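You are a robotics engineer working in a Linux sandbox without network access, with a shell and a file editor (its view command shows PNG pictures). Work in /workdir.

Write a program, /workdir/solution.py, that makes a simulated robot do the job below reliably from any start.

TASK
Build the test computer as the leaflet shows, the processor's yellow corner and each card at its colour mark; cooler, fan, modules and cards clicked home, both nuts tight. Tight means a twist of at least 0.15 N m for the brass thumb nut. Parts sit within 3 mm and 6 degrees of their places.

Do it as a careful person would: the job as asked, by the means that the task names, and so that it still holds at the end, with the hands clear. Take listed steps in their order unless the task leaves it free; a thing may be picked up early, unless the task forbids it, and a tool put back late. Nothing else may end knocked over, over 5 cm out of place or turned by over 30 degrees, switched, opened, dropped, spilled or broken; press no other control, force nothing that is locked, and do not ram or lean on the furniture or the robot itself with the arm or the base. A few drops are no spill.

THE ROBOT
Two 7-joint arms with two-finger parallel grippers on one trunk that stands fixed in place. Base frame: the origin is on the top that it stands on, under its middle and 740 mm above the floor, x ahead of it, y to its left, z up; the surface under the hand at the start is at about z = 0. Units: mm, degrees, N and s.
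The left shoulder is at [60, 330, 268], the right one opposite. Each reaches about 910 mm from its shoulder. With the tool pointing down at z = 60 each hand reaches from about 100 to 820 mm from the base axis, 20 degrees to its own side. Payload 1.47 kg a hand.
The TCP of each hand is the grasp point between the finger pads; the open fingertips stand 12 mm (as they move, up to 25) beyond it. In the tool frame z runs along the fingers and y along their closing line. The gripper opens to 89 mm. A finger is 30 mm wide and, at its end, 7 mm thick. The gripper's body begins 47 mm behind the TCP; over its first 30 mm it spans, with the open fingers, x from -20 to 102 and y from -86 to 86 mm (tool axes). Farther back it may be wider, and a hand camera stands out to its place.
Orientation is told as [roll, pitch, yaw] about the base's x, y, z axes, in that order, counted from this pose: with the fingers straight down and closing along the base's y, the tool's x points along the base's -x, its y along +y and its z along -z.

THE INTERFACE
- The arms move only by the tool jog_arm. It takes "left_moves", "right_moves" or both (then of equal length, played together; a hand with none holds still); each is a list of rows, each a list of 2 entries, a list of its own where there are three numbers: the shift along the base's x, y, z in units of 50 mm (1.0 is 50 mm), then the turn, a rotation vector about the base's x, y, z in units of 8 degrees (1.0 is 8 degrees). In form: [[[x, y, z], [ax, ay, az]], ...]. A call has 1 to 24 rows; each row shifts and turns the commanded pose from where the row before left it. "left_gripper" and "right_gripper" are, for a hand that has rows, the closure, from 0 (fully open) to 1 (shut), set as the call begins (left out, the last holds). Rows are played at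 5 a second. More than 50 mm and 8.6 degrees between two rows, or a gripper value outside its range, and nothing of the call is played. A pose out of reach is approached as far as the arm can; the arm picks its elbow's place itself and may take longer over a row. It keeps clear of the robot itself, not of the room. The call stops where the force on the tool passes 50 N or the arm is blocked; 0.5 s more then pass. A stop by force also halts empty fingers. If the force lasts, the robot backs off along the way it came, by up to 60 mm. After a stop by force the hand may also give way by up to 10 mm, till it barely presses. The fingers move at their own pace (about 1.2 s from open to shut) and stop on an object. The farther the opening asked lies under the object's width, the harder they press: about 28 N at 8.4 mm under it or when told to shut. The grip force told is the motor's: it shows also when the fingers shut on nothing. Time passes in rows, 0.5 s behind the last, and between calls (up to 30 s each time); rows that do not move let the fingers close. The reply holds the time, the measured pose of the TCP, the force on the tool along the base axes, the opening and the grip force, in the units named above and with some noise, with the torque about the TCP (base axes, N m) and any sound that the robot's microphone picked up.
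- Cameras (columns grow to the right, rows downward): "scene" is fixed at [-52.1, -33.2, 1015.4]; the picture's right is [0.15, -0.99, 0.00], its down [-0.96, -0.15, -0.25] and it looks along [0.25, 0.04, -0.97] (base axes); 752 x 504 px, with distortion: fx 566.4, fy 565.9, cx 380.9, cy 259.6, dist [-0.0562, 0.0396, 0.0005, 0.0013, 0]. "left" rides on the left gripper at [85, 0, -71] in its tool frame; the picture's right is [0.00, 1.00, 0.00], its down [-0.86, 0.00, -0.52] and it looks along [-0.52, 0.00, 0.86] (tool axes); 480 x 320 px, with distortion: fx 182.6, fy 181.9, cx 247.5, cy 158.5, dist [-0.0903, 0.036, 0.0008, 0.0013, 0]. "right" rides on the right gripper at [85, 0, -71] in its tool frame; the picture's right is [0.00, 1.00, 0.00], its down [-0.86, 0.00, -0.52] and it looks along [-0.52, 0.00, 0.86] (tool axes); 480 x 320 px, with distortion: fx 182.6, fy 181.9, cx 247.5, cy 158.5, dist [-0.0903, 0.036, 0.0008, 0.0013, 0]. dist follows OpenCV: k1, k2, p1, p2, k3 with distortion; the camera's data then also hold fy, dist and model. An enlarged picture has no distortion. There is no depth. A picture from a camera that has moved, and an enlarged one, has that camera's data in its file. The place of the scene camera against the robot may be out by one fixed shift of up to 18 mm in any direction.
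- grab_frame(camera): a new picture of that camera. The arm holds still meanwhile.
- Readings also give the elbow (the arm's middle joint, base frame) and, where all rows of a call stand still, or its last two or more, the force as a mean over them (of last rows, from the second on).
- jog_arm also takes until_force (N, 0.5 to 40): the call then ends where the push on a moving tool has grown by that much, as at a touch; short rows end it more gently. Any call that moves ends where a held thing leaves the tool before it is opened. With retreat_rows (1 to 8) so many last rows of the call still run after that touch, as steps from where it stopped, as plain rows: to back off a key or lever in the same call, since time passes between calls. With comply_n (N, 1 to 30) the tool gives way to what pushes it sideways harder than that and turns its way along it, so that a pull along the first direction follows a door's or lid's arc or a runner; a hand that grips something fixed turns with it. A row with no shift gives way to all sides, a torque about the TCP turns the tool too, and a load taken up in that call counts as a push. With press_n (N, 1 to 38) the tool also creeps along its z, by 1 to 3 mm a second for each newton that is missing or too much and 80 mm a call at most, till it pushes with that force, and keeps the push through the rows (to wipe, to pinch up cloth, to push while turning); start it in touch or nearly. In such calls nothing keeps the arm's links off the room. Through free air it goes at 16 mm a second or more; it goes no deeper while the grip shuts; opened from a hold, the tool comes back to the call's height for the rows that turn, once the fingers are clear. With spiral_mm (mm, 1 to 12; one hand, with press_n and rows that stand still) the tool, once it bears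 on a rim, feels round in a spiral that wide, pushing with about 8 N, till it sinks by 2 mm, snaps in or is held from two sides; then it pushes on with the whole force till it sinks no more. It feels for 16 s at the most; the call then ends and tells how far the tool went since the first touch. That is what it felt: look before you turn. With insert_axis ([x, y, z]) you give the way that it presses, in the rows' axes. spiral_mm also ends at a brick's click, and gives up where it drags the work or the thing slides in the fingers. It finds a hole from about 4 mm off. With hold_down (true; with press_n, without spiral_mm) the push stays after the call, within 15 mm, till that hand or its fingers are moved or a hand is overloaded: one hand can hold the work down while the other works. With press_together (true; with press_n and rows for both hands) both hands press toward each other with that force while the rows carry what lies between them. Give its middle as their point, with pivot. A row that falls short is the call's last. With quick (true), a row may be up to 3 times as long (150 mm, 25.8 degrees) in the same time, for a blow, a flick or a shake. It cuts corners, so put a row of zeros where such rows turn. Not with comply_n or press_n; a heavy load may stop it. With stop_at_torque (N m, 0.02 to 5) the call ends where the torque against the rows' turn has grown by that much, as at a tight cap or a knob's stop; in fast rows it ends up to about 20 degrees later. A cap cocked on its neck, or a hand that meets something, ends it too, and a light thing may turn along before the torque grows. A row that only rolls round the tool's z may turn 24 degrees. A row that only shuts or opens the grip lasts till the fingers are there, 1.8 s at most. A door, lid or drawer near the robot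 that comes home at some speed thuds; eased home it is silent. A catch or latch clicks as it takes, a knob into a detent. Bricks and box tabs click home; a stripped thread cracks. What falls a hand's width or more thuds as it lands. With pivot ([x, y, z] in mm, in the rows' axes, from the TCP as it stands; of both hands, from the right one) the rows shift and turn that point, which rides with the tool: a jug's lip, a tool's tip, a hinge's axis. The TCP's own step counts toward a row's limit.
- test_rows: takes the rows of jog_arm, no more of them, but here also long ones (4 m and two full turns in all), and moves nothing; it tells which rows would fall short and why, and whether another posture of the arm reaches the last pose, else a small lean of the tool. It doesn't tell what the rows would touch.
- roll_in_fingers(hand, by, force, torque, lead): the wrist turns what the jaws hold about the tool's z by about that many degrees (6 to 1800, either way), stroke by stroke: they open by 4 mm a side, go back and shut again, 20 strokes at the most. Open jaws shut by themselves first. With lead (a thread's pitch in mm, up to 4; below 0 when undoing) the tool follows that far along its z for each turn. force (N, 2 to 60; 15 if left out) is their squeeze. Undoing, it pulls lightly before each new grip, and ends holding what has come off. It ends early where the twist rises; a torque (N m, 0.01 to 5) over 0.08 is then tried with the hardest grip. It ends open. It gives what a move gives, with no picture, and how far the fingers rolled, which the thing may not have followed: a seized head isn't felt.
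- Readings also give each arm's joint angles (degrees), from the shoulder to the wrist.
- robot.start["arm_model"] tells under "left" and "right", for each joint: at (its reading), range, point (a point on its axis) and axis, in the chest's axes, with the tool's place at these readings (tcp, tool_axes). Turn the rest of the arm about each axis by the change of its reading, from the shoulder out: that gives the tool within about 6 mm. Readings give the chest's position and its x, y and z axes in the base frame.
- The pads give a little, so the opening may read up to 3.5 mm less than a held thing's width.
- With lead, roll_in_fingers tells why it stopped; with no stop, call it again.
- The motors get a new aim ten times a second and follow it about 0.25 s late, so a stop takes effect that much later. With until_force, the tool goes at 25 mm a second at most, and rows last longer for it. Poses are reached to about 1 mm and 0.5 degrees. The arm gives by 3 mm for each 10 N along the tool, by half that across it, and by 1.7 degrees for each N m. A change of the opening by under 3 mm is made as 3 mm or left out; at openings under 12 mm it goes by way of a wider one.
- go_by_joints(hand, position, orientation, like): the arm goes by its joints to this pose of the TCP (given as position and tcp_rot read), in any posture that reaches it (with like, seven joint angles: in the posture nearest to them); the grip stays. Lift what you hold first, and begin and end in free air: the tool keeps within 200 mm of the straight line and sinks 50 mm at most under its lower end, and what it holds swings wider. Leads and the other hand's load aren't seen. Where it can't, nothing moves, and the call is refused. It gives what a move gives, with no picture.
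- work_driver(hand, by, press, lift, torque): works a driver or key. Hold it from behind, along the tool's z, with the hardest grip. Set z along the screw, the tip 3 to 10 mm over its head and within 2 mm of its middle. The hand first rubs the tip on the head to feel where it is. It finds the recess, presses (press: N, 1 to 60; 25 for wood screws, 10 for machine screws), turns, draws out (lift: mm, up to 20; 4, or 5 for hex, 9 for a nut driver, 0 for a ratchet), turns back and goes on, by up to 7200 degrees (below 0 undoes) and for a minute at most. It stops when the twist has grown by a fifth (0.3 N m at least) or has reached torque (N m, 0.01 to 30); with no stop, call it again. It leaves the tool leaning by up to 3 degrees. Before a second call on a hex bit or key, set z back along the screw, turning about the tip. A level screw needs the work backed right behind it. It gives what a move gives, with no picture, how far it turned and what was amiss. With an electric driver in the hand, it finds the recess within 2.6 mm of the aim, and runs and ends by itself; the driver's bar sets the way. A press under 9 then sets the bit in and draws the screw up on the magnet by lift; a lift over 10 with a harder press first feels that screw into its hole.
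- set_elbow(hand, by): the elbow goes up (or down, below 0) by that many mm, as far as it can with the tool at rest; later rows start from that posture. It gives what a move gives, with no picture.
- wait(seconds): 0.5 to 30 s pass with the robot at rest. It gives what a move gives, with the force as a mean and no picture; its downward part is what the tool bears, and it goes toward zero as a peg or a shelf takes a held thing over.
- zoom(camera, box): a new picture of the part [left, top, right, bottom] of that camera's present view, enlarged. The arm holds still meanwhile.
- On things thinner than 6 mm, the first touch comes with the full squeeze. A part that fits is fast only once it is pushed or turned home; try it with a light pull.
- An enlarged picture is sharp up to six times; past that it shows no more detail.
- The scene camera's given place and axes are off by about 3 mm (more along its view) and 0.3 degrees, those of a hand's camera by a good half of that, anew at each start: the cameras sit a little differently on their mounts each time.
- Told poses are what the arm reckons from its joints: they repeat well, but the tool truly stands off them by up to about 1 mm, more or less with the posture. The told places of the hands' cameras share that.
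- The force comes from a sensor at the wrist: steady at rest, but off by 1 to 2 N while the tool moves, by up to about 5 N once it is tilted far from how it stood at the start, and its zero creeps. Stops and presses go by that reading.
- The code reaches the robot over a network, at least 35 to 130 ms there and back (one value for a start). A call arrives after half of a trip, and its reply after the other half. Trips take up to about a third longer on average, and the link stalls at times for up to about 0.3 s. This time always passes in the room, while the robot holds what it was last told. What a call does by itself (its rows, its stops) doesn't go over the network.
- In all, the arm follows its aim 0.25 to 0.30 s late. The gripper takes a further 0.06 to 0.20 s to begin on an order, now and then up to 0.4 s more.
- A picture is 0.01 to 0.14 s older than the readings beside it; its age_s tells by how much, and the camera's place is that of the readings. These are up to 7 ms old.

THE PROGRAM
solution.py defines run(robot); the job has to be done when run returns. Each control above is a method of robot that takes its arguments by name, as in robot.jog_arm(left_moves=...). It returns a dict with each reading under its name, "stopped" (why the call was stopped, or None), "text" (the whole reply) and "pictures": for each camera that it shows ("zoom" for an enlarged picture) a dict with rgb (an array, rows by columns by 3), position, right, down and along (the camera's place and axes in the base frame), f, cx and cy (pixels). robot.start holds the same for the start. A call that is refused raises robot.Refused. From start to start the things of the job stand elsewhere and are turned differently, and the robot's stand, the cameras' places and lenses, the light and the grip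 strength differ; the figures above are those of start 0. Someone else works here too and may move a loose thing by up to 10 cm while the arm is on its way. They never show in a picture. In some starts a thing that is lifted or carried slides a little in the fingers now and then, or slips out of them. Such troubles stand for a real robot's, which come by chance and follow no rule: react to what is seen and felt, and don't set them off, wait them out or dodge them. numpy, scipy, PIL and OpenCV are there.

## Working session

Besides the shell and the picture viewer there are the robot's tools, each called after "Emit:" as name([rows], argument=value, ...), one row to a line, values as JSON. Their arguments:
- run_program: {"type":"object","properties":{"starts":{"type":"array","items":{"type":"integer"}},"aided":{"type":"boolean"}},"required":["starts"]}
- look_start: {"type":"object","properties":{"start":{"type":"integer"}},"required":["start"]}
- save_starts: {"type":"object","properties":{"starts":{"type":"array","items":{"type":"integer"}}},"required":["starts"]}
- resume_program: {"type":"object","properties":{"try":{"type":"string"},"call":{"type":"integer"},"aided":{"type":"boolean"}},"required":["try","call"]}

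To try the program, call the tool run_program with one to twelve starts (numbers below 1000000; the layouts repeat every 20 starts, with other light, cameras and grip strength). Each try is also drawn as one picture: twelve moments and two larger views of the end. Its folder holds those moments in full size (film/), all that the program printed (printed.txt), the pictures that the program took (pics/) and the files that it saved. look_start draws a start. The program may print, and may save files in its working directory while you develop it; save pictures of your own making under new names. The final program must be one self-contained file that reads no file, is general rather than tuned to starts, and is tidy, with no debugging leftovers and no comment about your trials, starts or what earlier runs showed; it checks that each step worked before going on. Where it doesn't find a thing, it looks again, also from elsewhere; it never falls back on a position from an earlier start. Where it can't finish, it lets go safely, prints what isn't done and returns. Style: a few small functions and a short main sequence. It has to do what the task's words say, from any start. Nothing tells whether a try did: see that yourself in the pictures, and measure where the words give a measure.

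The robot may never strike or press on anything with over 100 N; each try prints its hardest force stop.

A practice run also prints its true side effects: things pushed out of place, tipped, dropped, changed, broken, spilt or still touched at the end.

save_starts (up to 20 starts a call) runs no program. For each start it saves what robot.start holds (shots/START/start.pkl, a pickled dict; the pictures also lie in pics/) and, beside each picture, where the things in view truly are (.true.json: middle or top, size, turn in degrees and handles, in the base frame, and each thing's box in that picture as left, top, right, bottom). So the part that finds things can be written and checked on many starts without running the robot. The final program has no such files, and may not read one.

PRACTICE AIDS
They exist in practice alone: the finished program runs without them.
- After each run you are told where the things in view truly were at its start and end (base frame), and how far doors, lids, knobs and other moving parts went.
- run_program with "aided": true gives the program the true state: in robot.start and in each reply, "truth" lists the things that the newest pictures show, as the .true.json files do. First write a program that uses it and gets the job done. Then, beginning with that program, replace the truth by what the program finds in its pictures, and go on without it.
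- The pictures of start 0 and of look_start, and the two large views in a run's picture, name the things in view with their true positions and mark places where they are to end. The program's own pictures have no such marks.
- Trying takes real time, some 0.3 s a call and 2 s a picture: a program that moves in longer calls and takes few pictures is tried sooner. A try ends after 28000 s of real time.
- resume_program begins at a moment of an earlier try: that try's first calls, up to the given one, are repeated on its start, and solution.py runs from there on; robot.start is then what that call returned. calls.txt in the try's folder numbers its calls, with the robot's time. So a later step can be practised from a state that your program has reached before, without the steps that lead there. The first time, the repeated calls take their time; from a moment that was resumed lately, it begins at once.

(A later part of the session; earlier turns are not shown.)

```bash
cd /workdir; ls; wc -l src/*; cat src/a_geometry.py src/b_shapes.py
```

```text
dev
pics
runs
shots
solution.py
src
start0
tools.py
v
  114 src/a_geometry.py
  161 src/b_shapes.py
  140 src/c_arm.py
  221 src/d_vision.py
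  263 src/e_motion.py
  170 src/f_room.py
  322 src/g_finding.py
  276 src/h_taking.py
  200 src/i_fitting.py
   73 src/j_main.py
 1940 total
"""Builds the test computer in the leaflet's order. Lengths are in mm, angles in degrees."""
import itertools
from collections import namedtuple
from dataclasses import dataclass
from functools import cache
from operator import itemgetter

import cv2
import numpy as np
from scipy.linalg import eigh
from scipy.ndimage import gaussian_filter, gaussian_filter1d
from scipy.spatial.transform import Rotation


class Trouble(Exception):
    """A step did not work."""


# ---------------------------------------------------------------- geometry

def frame(place=(0, 0, 0), turn=(0, 0, 0)):
    """A 4x4 pose from a position and a rotation vector."""
    pose = np.eye(4)
    pose[:3, :3] = Rotation.from_rotvec(np.array(turn, float), degrees=True).as_matrix()
    pose[:3, 3] = place
    return pose


def upright(x, y, z, yaw=0):
    return frame((x, y, z), (0, 0, yaw))


def raised(pose, height):
    return frame((0, 0, height)) @ pose


def backed(tool, distance):
    """The tool drawn back, as nearly upward as the plane of its pads allows."""
    return frame(distance * unit(UP - tool[2, 1] * tool[:3, 1])) @ tool


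def apply(pose, points):
    return np.asarray(points, float) @ pose[:3, :3].T + pose[:3, 3]


def turn_between(start, end):
    return Rotation.from_matrix(end[:3, :3] @ start[:3, :3].T).as_rotvec(degrees=True)


def yaw_of(pose):
    return np.degrees(np.arctan2(pose[1, 0], pose[0, 0]))


def tilt_of(pose):
    return np.degrees(np.arccos(np.clip(pose[2, 2], -1, 1)))


def alike(first, second):
    return np.linalg.norm((first - second)[:3, 3]) < 12 and np.linalg.norm(turn_between(first, second)) < 25


def unit(vectors):
    return vectors / np.maximum(np.linalg.norm(vectors, axis=-1, keepdims=True), 1e-9)


def box(x, y, z):
    """A box from its three spans, as a row of middle and half sizes."""
    spans = np.array([x, y, z], float)
    return np.r_[spans.mean(1), np.abs(spans[:, 1] - spans[:, 0]) / 2]


def skin(boxes, step):
    """Points spread over the faces of boxes."""
    points = []
    for row in boxes:
        axes = [np.linspace(-1, 1, int(np.ceil(2 * half / step)) + 1) for half in row[3:]]
        grid = np.stack(np.meshgrid(*axes), -1).reshape(-1, 3)
        points.append(row[:3] + row[3:] * grid[np.abs(grid).max(1) == 1])
    return np.concatenate(points)


def distance_to(solids, points):
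    """Signed distance from each point to the nearest of solids, a list of (pose, boxes)."""
    nearest = np.full(points.shape[:-1], 1e3)
    for pose, boxes in solids:
        out = np.abs(apply(inv(pose), points)[..., None, :] - boxes[:, :3]) - boxes[:, 3:]
        distance = np.linalg.norm(np.maximum(out, 0), axis=-1) + np.minimum(out.max(-1), 0)
        nearest = np.minimum(nearest, distance.min(-1))
    return nearest


def near(solids, point, reach):
    """Those boxes of the solids that come within reach of the point."""
    kept = [(pose, boxes[(np.abs(apply(inv(pose), point) - boxes[:, :3]) - boxes[:, 3:]).max(1) < reach])
            for pose, boxes in solids]
    return [solid for solid in kept if len(solid[1])]


def hidden_by(solids, eye, points):
    """Which points the solids hide from an eye."""
    hidden = np.zeros(len(points), bool)
    for pose, boxes in solids:
        origin = apply(inv(pose), eye) - boxes[:, :3]
        ray = (points - eye) @ pose[:3, :3]
        ray = np.where(np.abs(ray) < 1e-9, 1e-9, ray)[:, None]
        half = np.maximum(boxes[:, 3:] - 0.3, 0.05)
        ends = np.stack([(-half - origin) / ray, (half - origin) / ray])
        enter, leave = ends.min(0).max(-1), ends.max(0).min(-1)
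        hidden |= ((enter < leave) & (enter < 1) & (enter > 0)).any(1)
    return hidden


inv, by_worth, random = np.linalg.inv, itemgetter(0), np.random.default_rng(0)
UP, DOWN = np.array([0., 0, 1]), frame(turn=(0, 180, 0))    # a direction, and the tool's pose as it points down


# ---------------------------------------------------------------- shapes

NO_FACE = np.zeros(3)


def edge(start, end, faces=(UP, NO_FACE), sign=0, pitch=3):
    """Samples of an edge: point, direction, the faces to its left and right, and +1 if the left one is brighter.

    An edge counts where just one of its two faces is turned to the camera, so one with a single face is a marking.
    """
    start, end = np.array(start, float), np.array(end, float)
    count = max(round(np.linalg.norm(end - start) / pitch), 2)
    return np.array([[*point, *unit(end - start), *faces[0], *faces[1], sign]
                     for point in np.linspace(start, end, count + 2)[1:-1]])


def rectangle(x, y, half_x, half_y):
    return np.array([(-1, -1), (1, -1), (1, 1), (-1, 1)]) * (half_x, half_y) + (x, y)


def circle(x, y, radius, sides=12):
    angles = np.arange(sides) * 2 * np.pi / sides
    return np.c_[np.cos(angles), np.sin(angles)] * radius * (1 + 4.4 / sides ** 2) + (x, y)


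def marking(corners, z, sign, pitch=3):
    """The border of a flat patch that is brighter (+1) or darker (-1) than what is round it."""
    return np.concatenate([edge((*a, z), (*b, z), sign=sign, pitch=pitch)
                           for a, b in zip(corners, np.roll(corners, -1, 0))])


def brows(corners, z, pitch=3):
    """The edges where the top of an upright prism meets its visible, darker sides."""
    return np.concatenate([edge((*a, z), (*b, z), (np.cross(unit(np.r_[b - a, 0]), UP), NO_FACE), 1, pitch)
                           for a, b in zip(corners, np.roll(corners, -1, 0))])


def outline(corners, low, high, sign=0, pitch=3, foot=True, top=True):
    """The silhouette of an upright prism: that of its top, and that of its sides and foot."""
    following = np.roll(corners, -1, 0)
    sides = np.cross(unit(np.c_[following - corners, np.zeros(len(corners))]), UP)
    edges = []
    for k, (a, b) in enumerate(zip(corners, following)):
        if top:
            edges.append(edge((*a, high), (*b, high), (UP, sides[k]), sign, pitch))
        if foot:
            edges.append(edge((*a, low), (*b, low), (sides[k], -UP), sign, pitch))
            edges.append(edge((*a, low), (*a, high), (sides[k - 1], sides[k]), sign, pitch))
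    return np.concatenate(edges)


def turned(edges, pose):
    return np.c_[apply(pose, edges[:, :3]), (edges[:, 3:12].reshape(-1, 3) @ pose[:3, :3].T).reshape(-1, 9), edges[:, 12]]


def underside(corners, z, sign=0):
    """A marking that shows from below."""
    return turned(marking(corners[::-1] * (1, -1), -z, sign), frame(turn=(180, 0, 0)))


def block(x, y, half_x, half_y, low, high):
    return box((x - half_x, x + half_x), (y - half_y, y + half_y), (low, high))


class Shape:
    def __init__(self, boxes, edges):
        self.boxes, self.edges = np.array(boxes), np.concatenate(edges)
        self.skin = skin(self.boxes, 8)
        self.hull = np.r_[self.skin, self.edges[:, :3]]
        self.middle = (self.skin.min(0) + self.skin.max(0)) / 2
        self.radius = np.linalg.norm(self.skin - self.middle, axis=1).max()
        self.span = max(self.radius, 33)    # a closer picture shows more than the shape knows of


SOCKET, REGULATOR_SLOT = (55.8, 25.25), (121.95, 25.25)
MEMORY_SLOTS = (69.85, -61.9), (69.85, -85.95)
CARD_SLOTS = (-95.4, 15.25), (-54.72, 15.25), (-14.05, 15.25)
CARD_SEATS = [(x, 20.75, 90.5) for x, _ in CARD_SLOTS]
POSTS = (20.3, 25.25), (91.3, 25.25)
STUDS = (-120.6, 90.7), (23.5, 90.7)
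MARKS = [rectangle(x, -39.85, 11.15, 8.13) for x, _ in CARD_SLOTS]

CHASSIS = Shape(
    [block(0, 0, 142, 105, 0, 8), block(0, -10, 138, 90, 8, 15), block(*SOCKET, 22.9, 22.9, 15, 24),
     block(*REGULATOR_SLOT, 4.3, 33.7, 15, 24.2), block(-48.5, 91.2, 79.4, 6.9, 90, 96.7)]
    + [block(*slot, 55.75, 4.2, 15, 23.1) for slot in MEMORY_SLOTS]
    + [block(x, 15.25, 4.65, 44, 15, 29) for x in np.linspace(-95.4, -14.05, 5)]
    + [block(*post, 5.5, 5.5, 15, 28.2) for post in POSTS]
    + [block(*np.add(SOCKET, 24.7 * side), *26.5 - 24.7 * abs(side), 15, 27) for side in np.r_[np.eye(2), -np.eye(2)]]
    + [block(*stud, half, half, 8, top) for stud in STUDS for half, top in ((7, 98.5), (2.2, 118))],
    [marking(mark, 14.92, 1, 4) for mark in MARKS]
    + [marking(rectangle(-45.3, -91.8, 22.1, 3.6), 14.92, 1, 5),
       marking(np.array([(19.8, -10.7), (36.2, -10.7), (19.8, 5.7)]), 14.92, 1),
       marking(rectangle(*SOCKET, 18.05, 18.05), 24, -1, 4),
       outline(rectangle(-92.5, -69.9, 13.45, 13.45), 15, 16.3, 0, 6, False),
       outline(rectangle(0, -10, 138, 90), 8, 15, 0, 12, False), outline(rectangle(0, 0, 142, 105), 0, 7.7, 0, 12),
       outline(rectangle(*REGULATOR_SLOT, 4.3, 33.7), 15, 24.25, 0, 4, False),
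       outline(rectangle(-48.5, 91.2, 79.4, 6.9), 90, 96.7, 0, 6, False)]
    + [outline(rectangle(*slot, 55.75, 4.17), 15, 23.1, 0, 5, False) for slot in MEMORY_SLOTS]
    + [outline(rectangle(*slot, 4.65, 44.05), 15, 29, 1, 5, False) for slot in CARD_SLOTS])
STUD = Shape([block(0, 0, 2, 2, -20, 0)],
             [outline(circle(0, 0, 2.95), -11, -2, 0, 1.5, top=False), marking(circle(0, 0, 2, 10), 0, 0)])


def tray(depth, rests):
    """A holder with its back wall and its rests, each given by middle, half sizes and height."""
    rests = [(0, depth - 2.7, 95, 1.7, 28)] + rests
    return Shape([block(0, 0, 95, depth, 0, 10)] + [block(*rest[:4], 10, rest[4]) for rest in rests],
                 [outline(rectangle(0, 0, 95, depth), 0, 10, 0, 6), outline(rectangle(*rests[0][:4]), 10, 28, 0, 8, False)]
                 + [brows(rectangle(*rest[:4]), rest[4], 5) for rest in rests])


CHIP_HOLDER = tray(110, [(-60, -10, 17, 17, 20), (-45, 62, 22, 22, 21), (12, -10, 15, 15, 14), (70, 58, 3.9, 34, 17.5),
                         (-35, -66, 55.5, 3.9, 16), (-35, -98, 55.5, 3.9, 16)])
CARD_HOLDER = tray(100, [(x, -14, 4.8, 44.4, 21.6) for x in (-75, -30, 15)] + [(70, y, 13, 4, 19) for y in (-48, 42)])

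PROCESSOR = Shape(
    [block(0, 0, 22.5, 22.5, 0, 2.6), block(0, 0, 13.7, 13.7, 2.6, 4.6)],
    [outline(np.array([(-22.5, -15.6), (-15.6, -22.5), (22.5, -22.5), (22.5, 22.5), (-22.5, 22.5)]), 0, 2.6, 0, 3, False),
     underside(rectangle(0, 0, 22.5, 22.5), 0),
     marking(rectangle(0, 0, 13.7, 13.7), 4.6, 1, 2.5), edge((-6.4, -22.5, 2.6), (-22.5, -6.4, 2.6), sign=1, pitch=1.5)])
COOLER = Shape(
    [block(0, 0, 25.8, 26, 0, 5), block(0, 0, 40.5, 5.75, 0, 3.4)] + [block(x, 0, 0.78, 26, 5, 30) for x in range(-25, 26, 5)]
    + [block(x, 0, 2.4, 2.4, -9, 7.6) for x in (-35.5, 35.5)]
    + [block(*pin, 1, 1, 30, 37) for pin in rectangle(0, 0, 20, 20)],
    [edge((x + 0.78 * k, -26 * k, 30), (x + 0.78 * k, 26 * k, 30), sign=1, pitch=12)
     for x in range(-25, 26, 5) for k in (-1, 1)]
    + [outline(rectangle(0, 0, 25.8, 26), 0, 30, 0, 4), outline(rectangle(0, 0, 40.5, 5.75), 0, 3.4, 0, 2)]
    + [outline(circle(x, 0, 3.5, 8), 3.4, 7.6, 0, 3, False) for x in (-35.5, 35.5)])
FAN = Shape(
    [block(0, 0, 25, 25, 0, 12)],
    [outline(np.array([(-22, -25), (22, -25), (25, -22), (25, 22), (22, 25), (-22, 25), (-25, 22), (-25, -22)]),
             0, 12, -1), marking(circle(0, 0, 9.55, 20), 12.2, 1)])


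def board(half, height, tongue, notch, foot, boxes, edges=()):
    """A circuit board that runs along y and hangs from its top edge, with a notched tongue between two y."""
    first, last = tongue
    corners = np.array([(half, 0), (-half, 0), (-half, -height), (first, -height), (first, -foot), (notch - 2, -foot),
                        (notch - 2, -height), (notch + 2, -height), (notch + 2, -foot), (last, -foot),
                        (last, -height), (half, -height)])
    lines = [edge((first, -height, 0.8 * side), (last, -height, 0.8 * side), (side * UP, NO_FACE)) for side in (-1, 1)]
    flat = np.concatenate([outline(corners, -0.8, 0.8, 0, 2), *lines])
    return Shape([block(0, 0, 0.8, half, -height, 0), box((-0.8, 0.8), tongue, (-foot, -height)), *boxes],
                 [turned(flat, frame(turn=np.full(3, 120 / 3 ** 0.5))), *edges])


REGULATOR = board(33, 37, (-30, 30), 15, 42, [block(-5, 0, 4.2, 30, -34, -17)])
MEMORY = board(54, 26, (-52, 52), 0, 31, [block(0, 0, 1.8, 50, -24, -12)])
CARD = board(60, 62, (-45.5, 34.5), 15, 70,
             [block(5, 0, 4, 58, -60, -20), block(6.7, 60.7, 9, 0.5, -62, 6.5), block(6.7, 66.3, 9, 6, 5.5, 6.5)],
             [marking(rectangle(6.7, 66.3, 9, 6), 6.5, 0, 2), outline(rectangle(6.7, 60.7, 9, 0.5), -62, 5, top=False)])
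BAR = Shape(
    [block(0, 0, 81, 7, 0, 8)],
    [outline(rectangle(0, 0, 81, 7), 0, 8, 0, 4)] + [marking(circle(x, 0, 3.75, 10), 8, 0) for x in (-72, 72)])
NUT = Shape(
    [block(0, 0, 10.4, 6, 5, 15), block(0, 0, 6, 10.4, 5, 15), block(0, 0, 4.9, 4.9, 0, 5)],
    [outline(circle(0, 0, 11.7, 24), 5.6, 14.6), outline(circle(0, 0, 7), 0, 4, top=False),
     marking(circle(0, 0, 3.25), 15, -1), underside(circle(0, 0, 3.25), 0, -1), underside(circle(0, 0, 7), 0)])
```

```bash
cd /workdir; cat src/c_arm.py src/e_motion.py
```

```text
# ---------------------------------------------------------------- the robot's shape and reach

def fingertip(gap):
    """How far the fingertips stand beyond the TCP at this opening."""
    return np.sqrt(55 ** 2 - (gap / 2 - 9) ** 2) - 29.8


def hand_boxes(gap):
    tip, boxes = fingertip(gap), []
    for side in (-1, 1):
        for half_x, inner, outer, low, high in ((16, 0, 7, 0, 41), (9, 7, 14, 9, 50), (16, 0, 22, 41, 72),
                                                (7, 22, 36, 52, 85), (7, 36, 50, 61, 95)):
            boxes.append(box((-half_x, half_x), side * (gap / 2 + np.array([inner, outer])), (tip - low, tip - high)))
    return np.array(boxes + [box((-27, 27), (-52, 52), (-47, -150)), box((-52, -27), (-18, 18), (-78, -130)),
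                             box((70, 106), (-14, 14), (-62, -100)), box((27, 70), (-7, 7), (-90, -125))])


@cache
def hand_skin(gap, step=200):
    return skin(hand_boxes(gap), step)


def lowest(tool, gap):
    return apply(tool, hand_skin(round(gap)))[:, 2].min()


def finger_edges(side, gap=88.8):
    """The silhouette of an open finger as the hand's own camera sees it."""
    pad, tip = side * gap / 2, fingertip(gap)
    lines = (((16, pad + 7.4 * side, tip - 4), (16, pad + 7.4 * side, tip - 17)),
             ((15, pad + 3 * side, tip - 1), (15, pad + 6 * side, tip - 1)),
             ((-10, pad, tip - 1.6), (10, pad, tip - 1.6)), ((-14, pad, tip - 22), (-14, pad, tip - 6)))
    return np.concatenate([edge(*line, ((1, 0, 0), NO_FACE), side, 1) for line in lines])


FINGERS = Shape([block(0, 0, 1, 1, -1, 1)], [finger_edges(-1), finger_edges(1)])
# The back of a finger that holds a board, as it is seen from the tool's +y or -y.
FINGER_BACKS = Shape([block(0, 0, 1, 1, -1, 1)], [
    edge((x0, 7.8 * side, z0), (x1, 7.8 * side, z1), ((0, side, 0), NO_FACE), 0, 1) for side in (-1, 1)
    for x0, z0, x1, z1 in ((-16, -12, -16, 21), (-12, 25.3, 12, 25.3), (16, 21, 16, -12))])


def rod(link, start, end, radius, count=2):
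    return [(link, *point, radius) for point in np.linspace(start, end, count)]


# Balls (link, x, y, z, radius) that fill the right arm as it points straight up; the left is its mirror image.
ARM_BALLS = np.array(
    rod(0, (0, 0, 40), (0, 0, 200), 50, 4) + rod(0, (0, -5, 268), (0, 20, 268), 52)
    + rod(1, (0, 80, 268), (0, 70, 370), 55) + rod(1, (0, 30, 410), (0, 0, 470), 50)
    + rod(2, (10, 0, 510), (52, 0, 561), 50) + rod(3, (52, -70, 561), (-15, -70, 575), 56)
    + rod(3, (-25, -45, 640), (-25, 0, 730), 52, 3) + rod(4, (-25, 20, 810), (-25, 55, 900), 42)
    + rod(5, (-25, 0, 903), (-101, 0, 903), 46) + rod(5, (-101, 0, 950), (-101, 0, 1000), 44)
    + rod(6, (-101, -22, 1060), (-101, 22, 1060), 40) + rod(6, (-189, 0, 1069), (-150, 0, 1042), 22)
    + rod(6, (-101, -45, 1105), (-101, 45, 1105), 28, 3) + rod(6, (-101, -15, 1155), (-101, 15, 1155), 22))
POLE_BALLS = np.array(rod(0, (2, 0, 120), (-70, 0, 450), 20, 12) + rod(0, (-70, 0, 480), (-120, 0, 900), 45, 8))
STAND = (np.eye(4), np.array([box((-112, 75), (-27, 27), (82, 106)), block(0, 0, 42, 42, 0, 82),
                              block(0, 0, 62, 35, 0, 10)]))
COLUMNS = [(upright(60, y, 0, yaw), np.array([block(0, 0, 60, 25, 0, 12), block(0, 0, 48, 20, 0, 300)]))
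           for y in (-330, 330) for yaw in (0, 45, 90, 135)]


def ball_gaps(first, first_radii, second, second_radii):
    apart = np.linalg.norm(first[..., :, None, :] - second[..., None, :, :], axis=-1)
    return (apart - first_radii[:, None] - second_radii).min((-1, -2))


class Chain:
    """The kinematics of one arm, for many postures at once."""

    def __init__(self, start, side):
        model = start['arm_model'][side]
        self.mirror = 1 if side == 'right' else -1
        self.rest, self.limits = np.array(model['at']), np.array(model['range'])
        self.axes = unit(np.array(model['axis']))
        self.points = np.array(model['point']) + start['chest position']
        self.tcp = frame(np.array(model['tcp']) + start['chest position'])
        self.tcp[:3, :3] = np.array(model['tool_axes']).T
        self.owner, self.radii = ARM_BALLS[:, 0].astype(int), ARM_BALLS[:, 4]
        straight = ARM_BALLS[:, 1:4] * (1, self.mirror, 1) + (*self.points[0, :2], 0)
        back = inv(self.links(np.zeros((1, 7)))[0])
        self.centres = np.array([(*apply(back[link], point), 1) for link, point in zip(self.owner, straight)])

    def links(self, joints):
        turns = (joints - self.rest)[..., None] * self.axes
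        spins = Rotation.from_rotvec(turns.reshape(-1, 3), degrees=True).as_matrix().reshape(-1, 7, 3, 3)
        links = np.tile(np.eye(4), (len(joints), 7, 1, 1))
        links[..., :3, :3] = spins
        links[..., :3, 3] = self.points - np.einsum('nkij,kj->nki', spins, self.points)
        for k in range(1, 7):
            links[:, k] = links[:, k - 1] @ links[:, k]
        return links

    def tools(self, joints):
        return self.links(joints)[:, 6] @ self.tcp

    def balls(self, joints):
        return np.einsum('nkij,kj->nki', self.links(joints)[:, self.owner, :3], self.centres)

    def solve(self, goal, joints, rounds=30):
        """Takes each posture the shortest way to the goal; tells which got there."""
        joints = joints.copy()
        for _ in range(rounds):
            links = self.links(joints)
            tools = links[:, 6] @ self.tcp
            turn = Rotation.from_matrix(goal[:3, :3] @ tools[:, :3, :3].transpose(0, 2, 1)).as_rotvec()
            error = np.c_[(goal[:3, 3] - tools[:, :3, 3]) / 300, turn]
            axes = np.einsum('nkij,kj->nki', links[..., :3, :3], self.axes)
            points = np.einsum('nkij,kj->nki', links[..., :3, :3], self.points) + links[..., :3, 3]
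            slopes = np.concatenate([np.cross(axes, tools[:, None, :3, 3] - points) / 300, axes], -1)
            square = slopes.transpose(0, 2, 1) @ slopes + 3e-4 * np.eye(6)
            step = np.degrees(slopes @ np.linalg.solve(square, error[..., None]))[..., 0]
            joints += step * 25 / np.maximum(np.abs(step).max(1, keepdims=True), 25)
        return joints, np.abs(error).max(1) < 2e-3

    def postures(self, goal):
        """Elbow-up postures at the goal."""
        out = goal[:2, 3] - self.points[0, :2]
        bearing = np.degrees(np.arctan2(out[1], out[0]))
        seeds = []
        for swivel, lean in itertools.product(range(-75, 76, 15), (-30, 20)):
            spin = self.mirror * (bearing - yaw_of(goal @ DOWN))
            seeds.append([self.mirror * bearing - swivel, lean, swivel, 120, 0, 65, spin % 360 - 180])
        joints, reached = self.solve(goal, np.array(seeds, float))
        joints[:, 4::2] = (joints[:, 4::2] + 180) % 360 - 180
        return joints[reached & (np.abs(joints[:, 2]) < 100) & (joints[:, 5] > 15)]

    def slack(self, joints):
        """Degrees left before any joint's end."""
        return np.minimum(joints - self.limits[:, 0], self.limits[:, 1] - joints).min(1)

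    def own_clearance(self, balls):
        """How far the arm keeps from itself and from the camera's pole."""
        low, high, hand = self.owner <= 1, self.owner >= 4, self.owner == 6
        middle = (self.owner == 2) | (self.owner == 3)
        return np.min([ball_gaps(balls[:, high], self.radii[high], balls[:, low], self.radii[low]),
                       ball_gaps(balls[:, hand], self.radii[hand], balls[:, middle], self.radii[middle]),
                       ball_gaps(balls, self.radii, POLE_BALLS[:, 1:4], POLE_BALLS[:, 4])], 0)


# ---------------------------------------------------------------- moving

CEILING = 128    # nothing on the table but the leaflet reaches this height
OPEN = 89
TOO_TIGHT = -4   # the least margin that an arm can work with
TABLE = (np.eye(4), box((-300, 900), (-900, 900), (-100, 0))[None])
LOW_AIR = (np.eye(4), box((-300, 900), (-900, 900), (-100, CEILING))[None])
STILL = [[0, 0, 0], [0, 0, 0]]


def camera_of(picture):
    camera = frame(picture['position'])
    camera[:3, :3] = np.c_[picture['right'], picture['down'], picture['along']]
    return camera


def above(tool, part=None, place=None):
    """The tool's pose, raised till it, and a part at this place in it, hang clear of everything."""
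    points = np.r_[hand_skin(18), apply(place, part.shape.skin) if part else np.zeros((0, 3))]
    return raised(tool, max(CEILING + 15 - apply(tool, points)[:, 2].min(), 0))


class Arm:
    def __init__(self, robot, side, room):
        self.robot, self.side, self.room = robot, side, room
        self.chain, self.refused, self.grey = Chain(robot.start, side), [], 128
        self.read(robot.start)
        self.pose[:3, :3] = self.chain.tcp[:3, :3]
        self.aim, self.lens = self.pose, robot.start['pictures'][side]
        self.told_mount = self.mount = inv(self.pose) @ camera_of(self.lens)

    def read(self, reply):
        self.reply, self.gap = reply, reply[self.side + '_finger_gap']
        heard = ''.join(line for line in reply['text'].splitlines() if line.startswith('heard'))
        self.room.clicks += heard.count('snap') + heard.count('click') - heard.count('pop')
        self.joints = np.array(reply[self.side + '_joint angles'])
        self.force = np.array(reply[self.side + '_contact_force'])
        turn = Rotation.from_euler('xyz', reply[self.side + '_tcp_rot'], degrees=True)
        self.pose = frame(reply[self.side + '_position'], turn.as_rotvec(degrees=True)) @ DOWN

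    def call(self, control, **arguments):
        self.read(getattr(self.robot, control)(**arguments))
        return self.reply['stopped']

    def play(self, rows, gap=None, **options):
        if gap is not None:
            options[self.side + '_gripper'] = float(np.clip(1 - gap / OPEN, 0, 1))
        return self.call('jog_arm', **{self.side + '_moves': rows}, **options)

    def jog(self, goal, pace=30, **options):
        """Goes straight to the goal, pace mm to a row; tells why it stopped, if it did."""
        shift, turn = goal[:3, 3] - self.aim[:3, 3], turn_between(self.aim, goal)
        count = int(np.clip(max(np.linalg.norm(shift) / pace, np.linalg.norm(turn) / 6) + 1, 1, 22))
        stopped = self.play([[list(shift / count / 50), list(turn / count / 8)]] * count + [STILL] * 2, **options)
        self.aim = self.pose if stopped else goal
        return stopped

    def glide(self, goal, pace=30, within=1.2, **options):
        """Goes straight to the goal, and corrects till the hand is within so many mm of it."""
        for _ in range(5):
            if self.jog(goal, pace, **options):
                raise Trouble(f'the {self.side} hand met something')
            miss = np.linalg.norm(self.pose[:3, 3] - goal[:3, 3])
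            if miss < within and np.linalg.norm(turn_between(self.pose, goal)) < 0.5:
                return
            self.aim = self.pose
        if miss > within + 1.5:
            raise Trouble(f'the {self.side} hand was held up')

    def touch(self, goal, force=4):
        """Goes slowly toward the goal till something pushes back; tells how far above the goal it ended."""
        self.jog(goal, 2, until_force=force)
        return self.pose[2, 3] - goal[2, 3]

    def yield_through(self, rows, **options):
        """Plays rows in which the hand gives way to what it touches."""
        stopped = self.play(rows, **options)
        self.aim = self.pose
        return stopped

    def press(self, force, rows, **options):
        """Pushes straight down with this force while so many rows pass. The push stays."""
        self.yield_through([STILL] * rows, press_n=force, insert_axis=[0, 0, -1], **options)

    def feel_round(self):
        """Presses lightly and feels round in a spiral till what the hand holds sinks in."""
        self.press(10, 4, spiral_mm=4)

    def relax(self):
        self.press(1, 6, comply_n=1)

    def twist(self, angle, **options):
        """Turns the hand clockwise with what it grips; tells whether the torque stopped it almost at once."""
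        start, count = self.pose, int(angle / 6)
        stopped = self.yield_through([[[0, 0, 0], [0, 0, -angle / count / 8]]] * count, comply_n=1.5, **options)
        return 'torque' in (stopped or '') and np.linalg.norm(turn_between(start, self.pose)) < 20

    def rise(self):
        """Goes straight up, gently at first, till the fingers and what they hold are clear of everything."""
        top = above(self.aim, self.load(), self.load() and self.load().place)
        if top[2, 3] > self.aim[2, 3] + 5:
            self.jog(backed(self.aim, min(20, top[2, 3] - self.aim[2, 3])), 6)
            self.glide(frame(self.aim[:3, 3] * (1, 1, 0) - top[:3, 3] * (1, 1, 0)) @ top, within=3)

    def grip(self, gap):
        self.play([STILL] * int(4 + abs(gap - self.gap) / 12), gap)

    def bear_down(self, force, floor, rock=0):
        """Pushes down, ever harder up to this force, till a click is heard or the hand is at the floor.

        The hand rocks by so many mm along its x. The push slants toward the shoulder, since the loaded arm bends
        away from it, and gives way to what pushes it sideways. It ends early if the hand skids. The push stays.
        """
        start, unloaded, push = self.pose[:3, 3], self.force, np.zeros(3)
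        inward = unit((self.chain.points[0] - start) * (1, 1, 0))
        swing = np.diff(np.sin(np.linspace(0, 2 * np.pi, 9)))[:, None] * rock * unit(self.pose[:3, 0] * (1, 1, 0))
        while push[2] < force and self.pose[2, 3] > floor and self.room.clicks < 1:
            shift = 3 * (0.4 * inward - UP) + 0.35 * push * (1, 1, 0)
            stopped = self.play([[list(row / 50), [0, 0, 0]] for row in shift / 8 + swing] + [STILL] * 2)
            self.aim, push = self.pose if stopped else frame(shift) @ self.aim, self.force - unloaded
            if stopped or np.linalg.norm((self.pose[:3, 3] - start)[:2]) > 4:
                return

    def ease(self):
        """Takes the strain off the hand where it stands."""
        self.jog(self.pose, 3)

    def load(self):
        return next((thing for thing in self.room.things if thing.base is self), None)

    def margins(self, joints, solids):
        """How much room each posture leaves the arm, in mm beyond what it needs."""
        chain, other = self.chain, self.room.other(self)
        balls, links = chain.balls(joints), (chain.owner > 0) & (chain.owner < 6)
        shunned = chain.owner < (6 if other.load() and not other.load().ready else 7)    # hands may meet to pass a part
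        return np.min([chain.own_clearance(balls) - 15, 3 * (chain.slack(joints) - 4),
                       ball_gaps(balls, chain.radii, other.chain.balls(other.joints[None])[:, shunned], chain.radii[shunned]) - 15,
                       (balls[..., 1] - chain.radii).min(1) - self.room.wall,
                       (distance_to(solids, balls[:, links]) - chain.radii[links]).min(1) - 10,
                       *(3 * np.abs(joints - posture)[:, :6].max(1) - 45 for posture in self.refused)], 0)

    def follow(self, joints, poses):
        """Where these postures end as the hand goes through the poses, and their least margins on the way."""
        margins, solids = np.full(len(joints), 35.), [TABLE, STAND, self.room.leaflet] + self.room.solids()[:1]
        for pose in poses:
            joints, reached = self.chain.solve(pose, joints, 10)
            bent = 2 * (joints[:, [3, 5]] - (35, 15)).min(1)
            forward = ((160, 130) - np.abs(joints[:, [0, 2]])).min(1) / 2
            margins = np.min([margins, self.margins(joints, solids), bent, forward, np.where(reached, 35, -1e3)], 0)
        return joints, margins

    def posture_for(self, poses):
        """The posture at the first pose from which the hand best goes through the others, and its margin."""
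        joints = self.chain.postures(poses[-1])
        if not len(joints):
            return None, -1e3
        joints, margins = self.follow(joints, poses[::-1])
        best = (margins - 0.04 * np.abs(joints[:, 2]) - 0.01 * np.abs(joints - self.joints).sum(1)).argmax()
        return joints[best], margins[best]

    def route(self, posture):
        """Postures on the way to this one, between which the joints can turn evenly without touching anything."""
        load, solids = self.load(), [LOW_AIR, self.room.leaflet]
        points = hand_skin(round(self.gap), 60)
        if load:
            points = np.r_[points, apply(load.place, skin(load.shape.boxes, 60))]

        def room_at(path):
            return np.minimum(self.margins(path, solids), distance_to(solids, placed(self.chain.tools(path), points)).min(1))

        def is_free(start, end):
            room = room_at(np.linspace(start, end, int(np.abs(end - start).max() / 6) + 2))
            return room.min() >= min(room[0] - 2, room[-1] - 2, 8)

        def extended(ways, stop):
            nearest = sorted(ways, key=lambda way: 40 * len(way) + np.abs(way[-1] - stop).max())[:3]
            return next((way + [stop] for way in nearest if is_free(way[-1], stop)), None)

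        if is_free(self.joints, posture):
            return [posture]
        trees = [[self.joints]], [[posture]]
        for spread in np.linspace(5, 50, 1000):
            stop = self.joints + (posture - self.joints) * random.uniform(0.2, 0.8) + random.normal(size=7) * spread * 0.6
            stop[[1, 3]] -= spread * random.uniform(0, 0.6)
            if stop[5] > 15 and room_at(stop[None])[0] > 8:
                out, back = ways = [extended(tree, stop) for tree in trees]
                if out and back:
                    return out[1:] + back[-2::-1]
                for tree, way in zip(trees, ways):
                    tree.extend([way] if way else [])
        raise Trouble(f'the {self.side} arm has no free way')

    def travel(self, posture, goal):
        """Goes through the free air above the work to this posture, which has the hand at the goal."""
        stops, steps = [self.joints] + self.route(posture), []
        for a, b in zip(stops, stops[1:]):
            steps.extend(np.linspace(a, b, int((np.abs(b - a) / (60, 40, 60, 40, 60, 40, 150)).max()) + 2)[1:])
        for like, pose in zip(steps, [*self.chain.tools(np.array(steps))[:-1], goal]):
            angles = Rotation.from_matrix((pose @ DOWN)[:3, :3]).as_euler('xyz', degrees=True)
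            try:
                stopped = self.call('go_by_joints', hand=self.side, position=list(pose[:3, 3]), orientation=list(angles),
                                    like=list(like))
            except self.robot.Refused:
                self.refused.append(like)
                raise
            self.aim = self.pose if stopped else pose
            if stopped:
                raise Trouble(f'the {self.side} arm was stopped on its way')

    def go(self, goal):
        posture, margin = self.posture_for([goal])
        if margin < 0:
            raise Trouble(f'the {self.side} arm cannot get there')
        self.travel(posture, goal)

    def park(self):
        """Goes high over its side of the table, with the shoulder turned as far out of the way as the room allows."""
        place = upright(345, -350 * self.chain.mirror, 500, 180) @ DOWN
        if np.abs(self.aim - place).max() > 1e-6:
            joints, margins = self.follow(self.chain.postures(place), [place])
            self.travel(joints[(10 * np.minimum(margins, 0) - np.abs(joints[:, 0] - 65)).argmax()], place)

    def look(self, point, span):
        """An enlarged picture that shows about span mm to either side of the point."""
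        x, y, depth = apply(inv(self.pose @ self.mount), point)
        half = np.clip(self.lens['f'] * span / depth, 27, 159) * np.array([1.5, 1])
        bend = 1 - 0.06 * min((x * x + y * y) / depth ** 2, 1)
        middle = np.array([x, y]) / depth * bend * self.lens['f'] + (self.lens['cx'], self.lens['cy'])
        middle = np.clip(middle, half, (480, 320) - half)
        picture = self.robot.zoom(camera=self.side, box=[*(middle - half), *(middle + half)])['pictures']['zoom']
        self.pose = camera_of(picture) @ inv(self.told_mount)
        return View(picture, self.pose @ self.mount, [(self.pose, hand_boxes(self.gap))], self.grey)

    def look_round(self, point):
        """A wide view; it also tells which colour the grey table has for this camera."""
        view = self.look(point, 290)
        self.grey = view.grey = np.median(view.rgb, (0, 1))
        return view

    def look_twice(self, point, *spans):
        """For each span, two views of the point from either side of where the hand is."""
        pairs = [[self.aim @ frame((0, aside, 0)) for aside in pair] for pair in ((-25, 25), (-40, 0), (40, 0))]
        views = []
        for pose in max(pairs, key=lambda pair: min(self.follow(self.joints[None], pair)[1][0], 10)):
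            self.glide(pose, within=3)
            views.append([self.look(point, span) for span in spans])
        return list(zip(*views))

    def calibrate(self):
        """Finds the camera's true place on the hand from its view of the open fingers."""
        views = [self.look(apply(self.pose, (0, y, 0)), 22) for y in (-47, 47)]
        for view in views:
            view.hand = []
        best = Match(self.pose, 0, 0)
        for depth in 2, 4, 6, 2:
            match = fit(FINGERS, views, Guess(best.pose, self.pose, (2.5, 2, depth, 0.3, 0.02, 0.3)), [])
            best = match if match.share >= best.share else best
        if best.share < 0.65:
            self.glide(raised(self.aim, 20), within=3)
            raise Trouble(f'the {self.side} fingers are not to be seen')
        self.mount = inv(best.pose) @ self.pose @ self.mount
```

```bash
cd /workdir; cat src/i_fitting.py src/j_main.py
```

```text
# ---------------------------------------------------------------- fitting the parts

SLIDES = (1.5, 0.3, 1.5, 0.3, 2, 0.3), (4, 0.3, 7, 0.3, 4, 0.3), (5, 0.3, 7, 0.3, 14, 0.3)    # in the fingers
PAD = frame((0, 0, 17))
TWIST = 0.22    # N m, for the nuts


def measure_held(part, views, fingers):
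    """Corrects the part's place in the fingers, where it may have slid."""
    best, weights = Match(None, SURE - 0.05, 0), (1, 0.03, 1, 8, 1, 0.03) if part.kind.is_board else 1
    for doubt in SLIDES:
        match = fit(part.shape, views, Guess(fingers @ part.place, fingers @ PAD, np.array(doubt) * weights), [])
        best = match if match.share > best.share + 0.05 else best
        if best.share > 0.75:
            break
    if best.pose is None:
        raise Trouble('it is not seen in the fingers')
    part.place = inv(fingers) @ best.pose
    if part.kind.is_board:
        tilt = np.degrees(np.arcsin(part.place[1, 2]))
        note('tilt', tilt) #DEV
        part.place = PAD @ frame(turn=(-tilt, 0, 0)) @ inv(PAD) @ part.place


def show(room, arm, part):
    """Shows a board to the other hand's camera, since its own sees it edge on; a card's colour tells its seat."""
    mirror = arm.chain.mirror
    arm.go(upright(330, 30 * mirror, 290, 180 - 17.4 * mirror) @ DOWN)
    view = room.other(arm).look(apply(arm.pose, (0, 0, 28)), part.shape.radius + 15)
    fingers, share, _ = fit(FINGER_BACKS, [view], Guess(arm.pose, arm.pose, (1.5, 0.01, 1.5, 0.01, 0.01, 0.01)), [])
    if share < SURE:
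        raise Trouble('the fingers are not to be seen')
    view.hand = [(fingers, hand_boxes(arm.gap))]
    measure_held(part, [view], fingers)
    if part.shape is CARD:
        pose, faces = fingers @ part.place, np.mgrid[-1:2:2, -50:51:10, -54:0:6].reshape(3, -1).T
        part.seat = room.marks[main_colour([view], apply(pose, faces), [(pose, CARD.boxes)])]


def stud_offset(room, arm, part):
    """By how much the part's stud, or the one nearer to the camera, stands off its place on the chassis."""
    tips = [room.chassis.pose @ upright(*stud, 118) for stud in STUDS if abs(stud[0] - part.seat[0]) < 100]
    tip = min(tips, key=lambda tip: np.linalg.norm((tip - arm.pose @ arm.mount)[:3, 3]))
    pose, share, _ = fit(STUD, [arm.look(tip[:3, 3], 25)], Guess(tip, tip, (1.5, 1.5, 0.2, 0.01, 0.01, 0.01)), [])
    return frame((inv(tip) @ pose)[:3, 3] * (share > 0.6))


def line_up(room, arm, part, aside):
    """Brings the part to just over its seat, measuring both on the way; gives the seat, and the tool's pose for it."""
    def seated():
        return room.chassis.pose @ seat @ inv(part.place) @ frame((0, aside, 0))

    def measure_both(views, doubt):
        shown = sum(len(view.edges(CHASSIS, room.chassis.pose, room.solids(room.chassis))[0]) for view in views)
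        if (shown > 40 or len(views) > 1) and not measure(room, room.chassis, views, doubt):
            raise Trouble('the chassis is not where it was')
        if not part.kind.is_board:
            measure_held(part, [arm.look(part.middle, part.shape.span + 10)] if len(views) > 1 else views, arm.pose)

    if part.kind.is_board:
        show(room, arm, part)
    margin, posture, seat = best_seat(room, arm, part, inv(part.place))
    note('seat', margin, yaw_of(seat)) #DEV
    if margin < 2 * TOO_TIGHT:
        if not part.kind.is_board:
            lay_down(room, arm, part)
        raise Trouble('its seat cannot be reached in this grip')
    arm.travel(posture, above(backed(seated(), 50), part, part.place))
    measure_both(*arm.look_twice(apply(room.chassis.pose, part.seat), 110), (2.5, 2.5, 1.5, 0.1, 0.1, 1))
    if part.shape in (BAR, NUT):
        seat = stud_offset(room, arm, part) @ seat
    arm.glide(above(seated(), part, part.place), within=2)
    arm.glide(raised(seated(), part.kind.entry + 10), until_force=8)
    measure_both([arm.look(apply(room.chassis.pose, part.seat), 75)], (0.3, 0.3, 0.2, 0.05, 0.05, 0.1))
    arm.glide(raised(seated(), part.kind.entry + 2), within=0.5, until_force=6)
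    return seat, seated()


def click_in(arm, part, seated):
    """Presses the part home, and with it what has come loose under it. Pins that do not slip in are felt in."""
    height = arm.touch(raised(seated, -4)) - 4
    note('touch', height) #DEV
    if height > 4 and not part.kind.is_board:
        arm.press(12, 12, comply_n=1)
        note('pressed', (inv(seated) @ arm.pose)[:3, 3]) #DEV
        if arm.pose[2, 3] > seated[2, 3] + 3.5:
            arm.feel_round()
        arm.relax()
        arm.jog(frame((arm.pose - seated)[:3, 3]) @ seated)
        note('felt', (inv(seated) @ arm.pose)[:3, 3]) #DEV
    arm.bear_down(part.kind.force, seated[2, 3] - 4, 6 * part.kind.is_board)
    arm.ease()
    note('press', arm.room.clicks, (inv(seated) @ arm.pose)[:3, 3]) #DEV
    return arm.room.clicks > 0


def feel_in(arm, part, seated):
    """Lowers the part till it, or the fingers, come to rest; tries a little to the side while it sits on a rim."""
    for x, y in (0, 0), *circle(0, 0, 1.2, 4), *circle(0, 0, 2.2, 8):
        arm.glide(frame((x, y, part.kind.entry + 2)) @ seated, 4, within=0.5)
        height = arm.touch(frame((x, y, -4)) @ seated) - 4
        note('touch', height) #DEV
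        if height < 7.5:
            arm.ease()
            return True
    return False


def start_thread(arm, part, seated):
    """Feels the nut onto its stud and turns it under a light push; a light pull shows whether the thread took it."""
    unloaded = arm.force
    height = arm.touch(raised(seated, 0))
    arm.feel_round()
    note('touch', height, 'sank to', (inv(seated) @ arm.pose)[:3, 3]) #DEV
    start = arm.aim
    arm.twist(STROKE, press_n=6)
    arm.relax()
    arm.jog(raised(arm.aim, 3), 1)
    note('pull', arm.force - unloaded) #DEV
    if unloaded[2] - arm.force[2] < 3:
        return False
    arm.ease()
    arm.grip(part.kind.width + 10)
    arm.jog(start)
    return True


def put(room, part):
    """Puts the held part in its place and lets go of it."""
    arm, insert = part.base, click_in if part.kind.force else start_thread if part.shape is NUT else feel_in
    for aside in (0, 1.3, -1.3) if part.kind.is_board else (0, 0):    # a board may stand on the lip of its slot
        seat, seated = line_up(room, arm, part, aside)
        if insert(arm, part, seated):
            part.base, part.place = room.chassis, seat
            arm.grip(part.kind.width + 8)
            return arm
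        arm.rise()
    if not part.kind.is_board:
        lay_down(room, arm, part)
    raise Trouble('it did not go in')


def return_to(room, part):
    """Brings a hand back over a part that is on its seat; its fingers go round a nut."""
    _, grip = next(part.kind.grips())
    _, posture, seat, arm = max(((*best_seat(room, arm, part, grip), arm) for arm in room.arms), key=by_worth)
    arm.travel(posture, above(backed(room.chassis.pose @ seat @ grip, 50), part, inv(grip)))
    if part.shape is NUT:
        part.place = seat
        if not measure(room, part, *arm.look_twice(part.middle, 45), (2, 2, 4, 0.3, 0.3, 0.1)):
            part.lose()
            raise Trouble('it is not on its stud')
        reach_for(room, part, arm, raised(grip, 3), posture)
        part.place = seat
    return arm


def tighten(part, arm):
    """Runs the nut down its stud, stroke by stroke, till it bears the twist without turning."""
    start = upright(*arm.pose[:2, 3], part.pose[2, 3] + 6.5 + fingertip(part.kind.width), yaw_of(arm.pose @ DOWN)) @ DOWN
    for _ in range(30):
        arm.glide(start, within=2)
        arm.yield_through([STILL] * 4, gap=0, comply_n=2)
        tight = holds(arm, part.kind.width) and arm.twist(STROKE, stop_at_torque=TWIST)
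        note('T', arm.reply[arm.side + '_wrist_torque']) #DEV
        arm.play([STILL], part.kind.width + 8)
        if tight:
            return
    raise Trouble('it does not get tight')


def nudges(room, part):
    """Pushes on the lid of a processor that lies on the rim of its socket, from the side on which it rides up."""
    wanted = part.seat - part.place[:3, 3] + 30 * part.place[:3, 2]
    for heading, turn in itertools.product(range(0, 360, 90), (0, 180)):
        way = upright(0, 0, 0, heading)[:3, 0]
        tips = frame(apply(part.place, -23.5 * way + 3 * UP)) @ leaning(heading + turn, 0, 0)
        shift = way * (5 + max((part.seat - part.place[:3, 3]) @ way, 0))
        yield wanted @ way, room.chassis.pose @ raised(tips, fingertip(0)), room.chassis.pose[:3, :3] @ shift


def check_seat(room, part, arm):
    """Measures a part that has been let go against the chassis, from the same two places."""
    for _ in range(5):
        arm.grip(OPEN)
        wide, close = arm.look_twice(part.middle, 110, part.shape.span + 15)
        seen = measure(room, room.chassis, wide, (1, 1, 0.3, 0.05, 0.05, 0.5))
        seen = seen and measure(room, part, close, (2.5, 2.5, 1.5, 2, 2, 2))
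        off, most_off, most_tilt = part.place[:3, 3] - part.seat, *((2, 1.6) if part.shape is PROCESSOR else (3, 3))
        note('check', off, tilt_of(part.place), yaw_of(part.place)) #DEV
        if seen and np.abs(off[:2]).max() < most_off and abs(off[2]) < 2 and tilt_of(part.place) < most_tilt:
            return
        if not seen or part.shape is not PROCESSOR:
            break
        push(room, part, nudges(room, part))
    if part.shape is not NUT:
        part.set(part.pose, None)
    raise Trouble('it does not sit right')


# ---------------------------------------------------------------- the job

PATIENCE = 20    # troubles with one kind of part


def draw_back(room):
    """Sees what the hands still hold, and lifts them clear of the work."""
    for arm in room.arms:
        arm.call('wait', seconds=0.5)
        arm.aim, load = arm.pose, arm.load()
        if load and not holds(arm, load.kind.width_in(inv(load.place))):
            load.lose()
        if not arm.load() and arm.gap < OPEN - 10:
            arm.grip(arm.gap + 10)
        arm.rise()


def install(room, part):
    if part.shape is PROCESSOR and part.base is None and alike(part.pose, room.chassis.pose @ upright(*part.seat)):
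        part.set(part.pose, room.chassis)
    if part.base is room.chassis:
        arm = return_to(room, part)
    else:
        take(room, part)
        arm = put(room, part)
    if part.shape is NUT:
        tighten(part, arm)
    arm.rise()
    if not part.kind.force:
        check_seat(room, part, arm)


def persist(room, parts):
    """Installs parts of one kind, in any order. After any trouble it looks at everything afresh and tries again."""
    troubles, troubled = 0, False
    while parts and troubles < PATIENCE:
        try:
            if troubled:
                draw_back(room)
                if parts[0].base is None:
                    parts[0].lose()
            if troubled or not room.marks:
                survey(room)
            if parts[0].base is None and troubles % 2 == 0 and troubled:
                parts.append(parts.pop(0))    # another one may be in its way
            troubled = False
            install(room, parts[0])
            parts.pop(0).done, room.clicks, room.before = True, 0, {}
        except (Trouble, room.robot.Refused) as trouble:
            print(f'{parts[0].name}: {trouble}')
            troubles, troubled = troubles + 1, True
    return not parts


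def finish(room):
    """Sets down what a hand still holds and takes both hands away from the work."""
    try:
        draw_back(room)
        for arm in room.arms:
            if arm.load():
                lay_down(room, arm, arm.load())
            arm.park()
    except (Trouble, room.robot.Refused) as trouble:
        print(f'While drawing back: {trouble}')


def run(robot):
    room = Room(robot)
    built = all(persist(room, [part for part in room.parts if part.name == name]) for name in KINDS)
    finish(room)
    print('The computer is built.' if built else 'Not done: ' + ', '.join(p.name for p in room.parts if not p.done))
```

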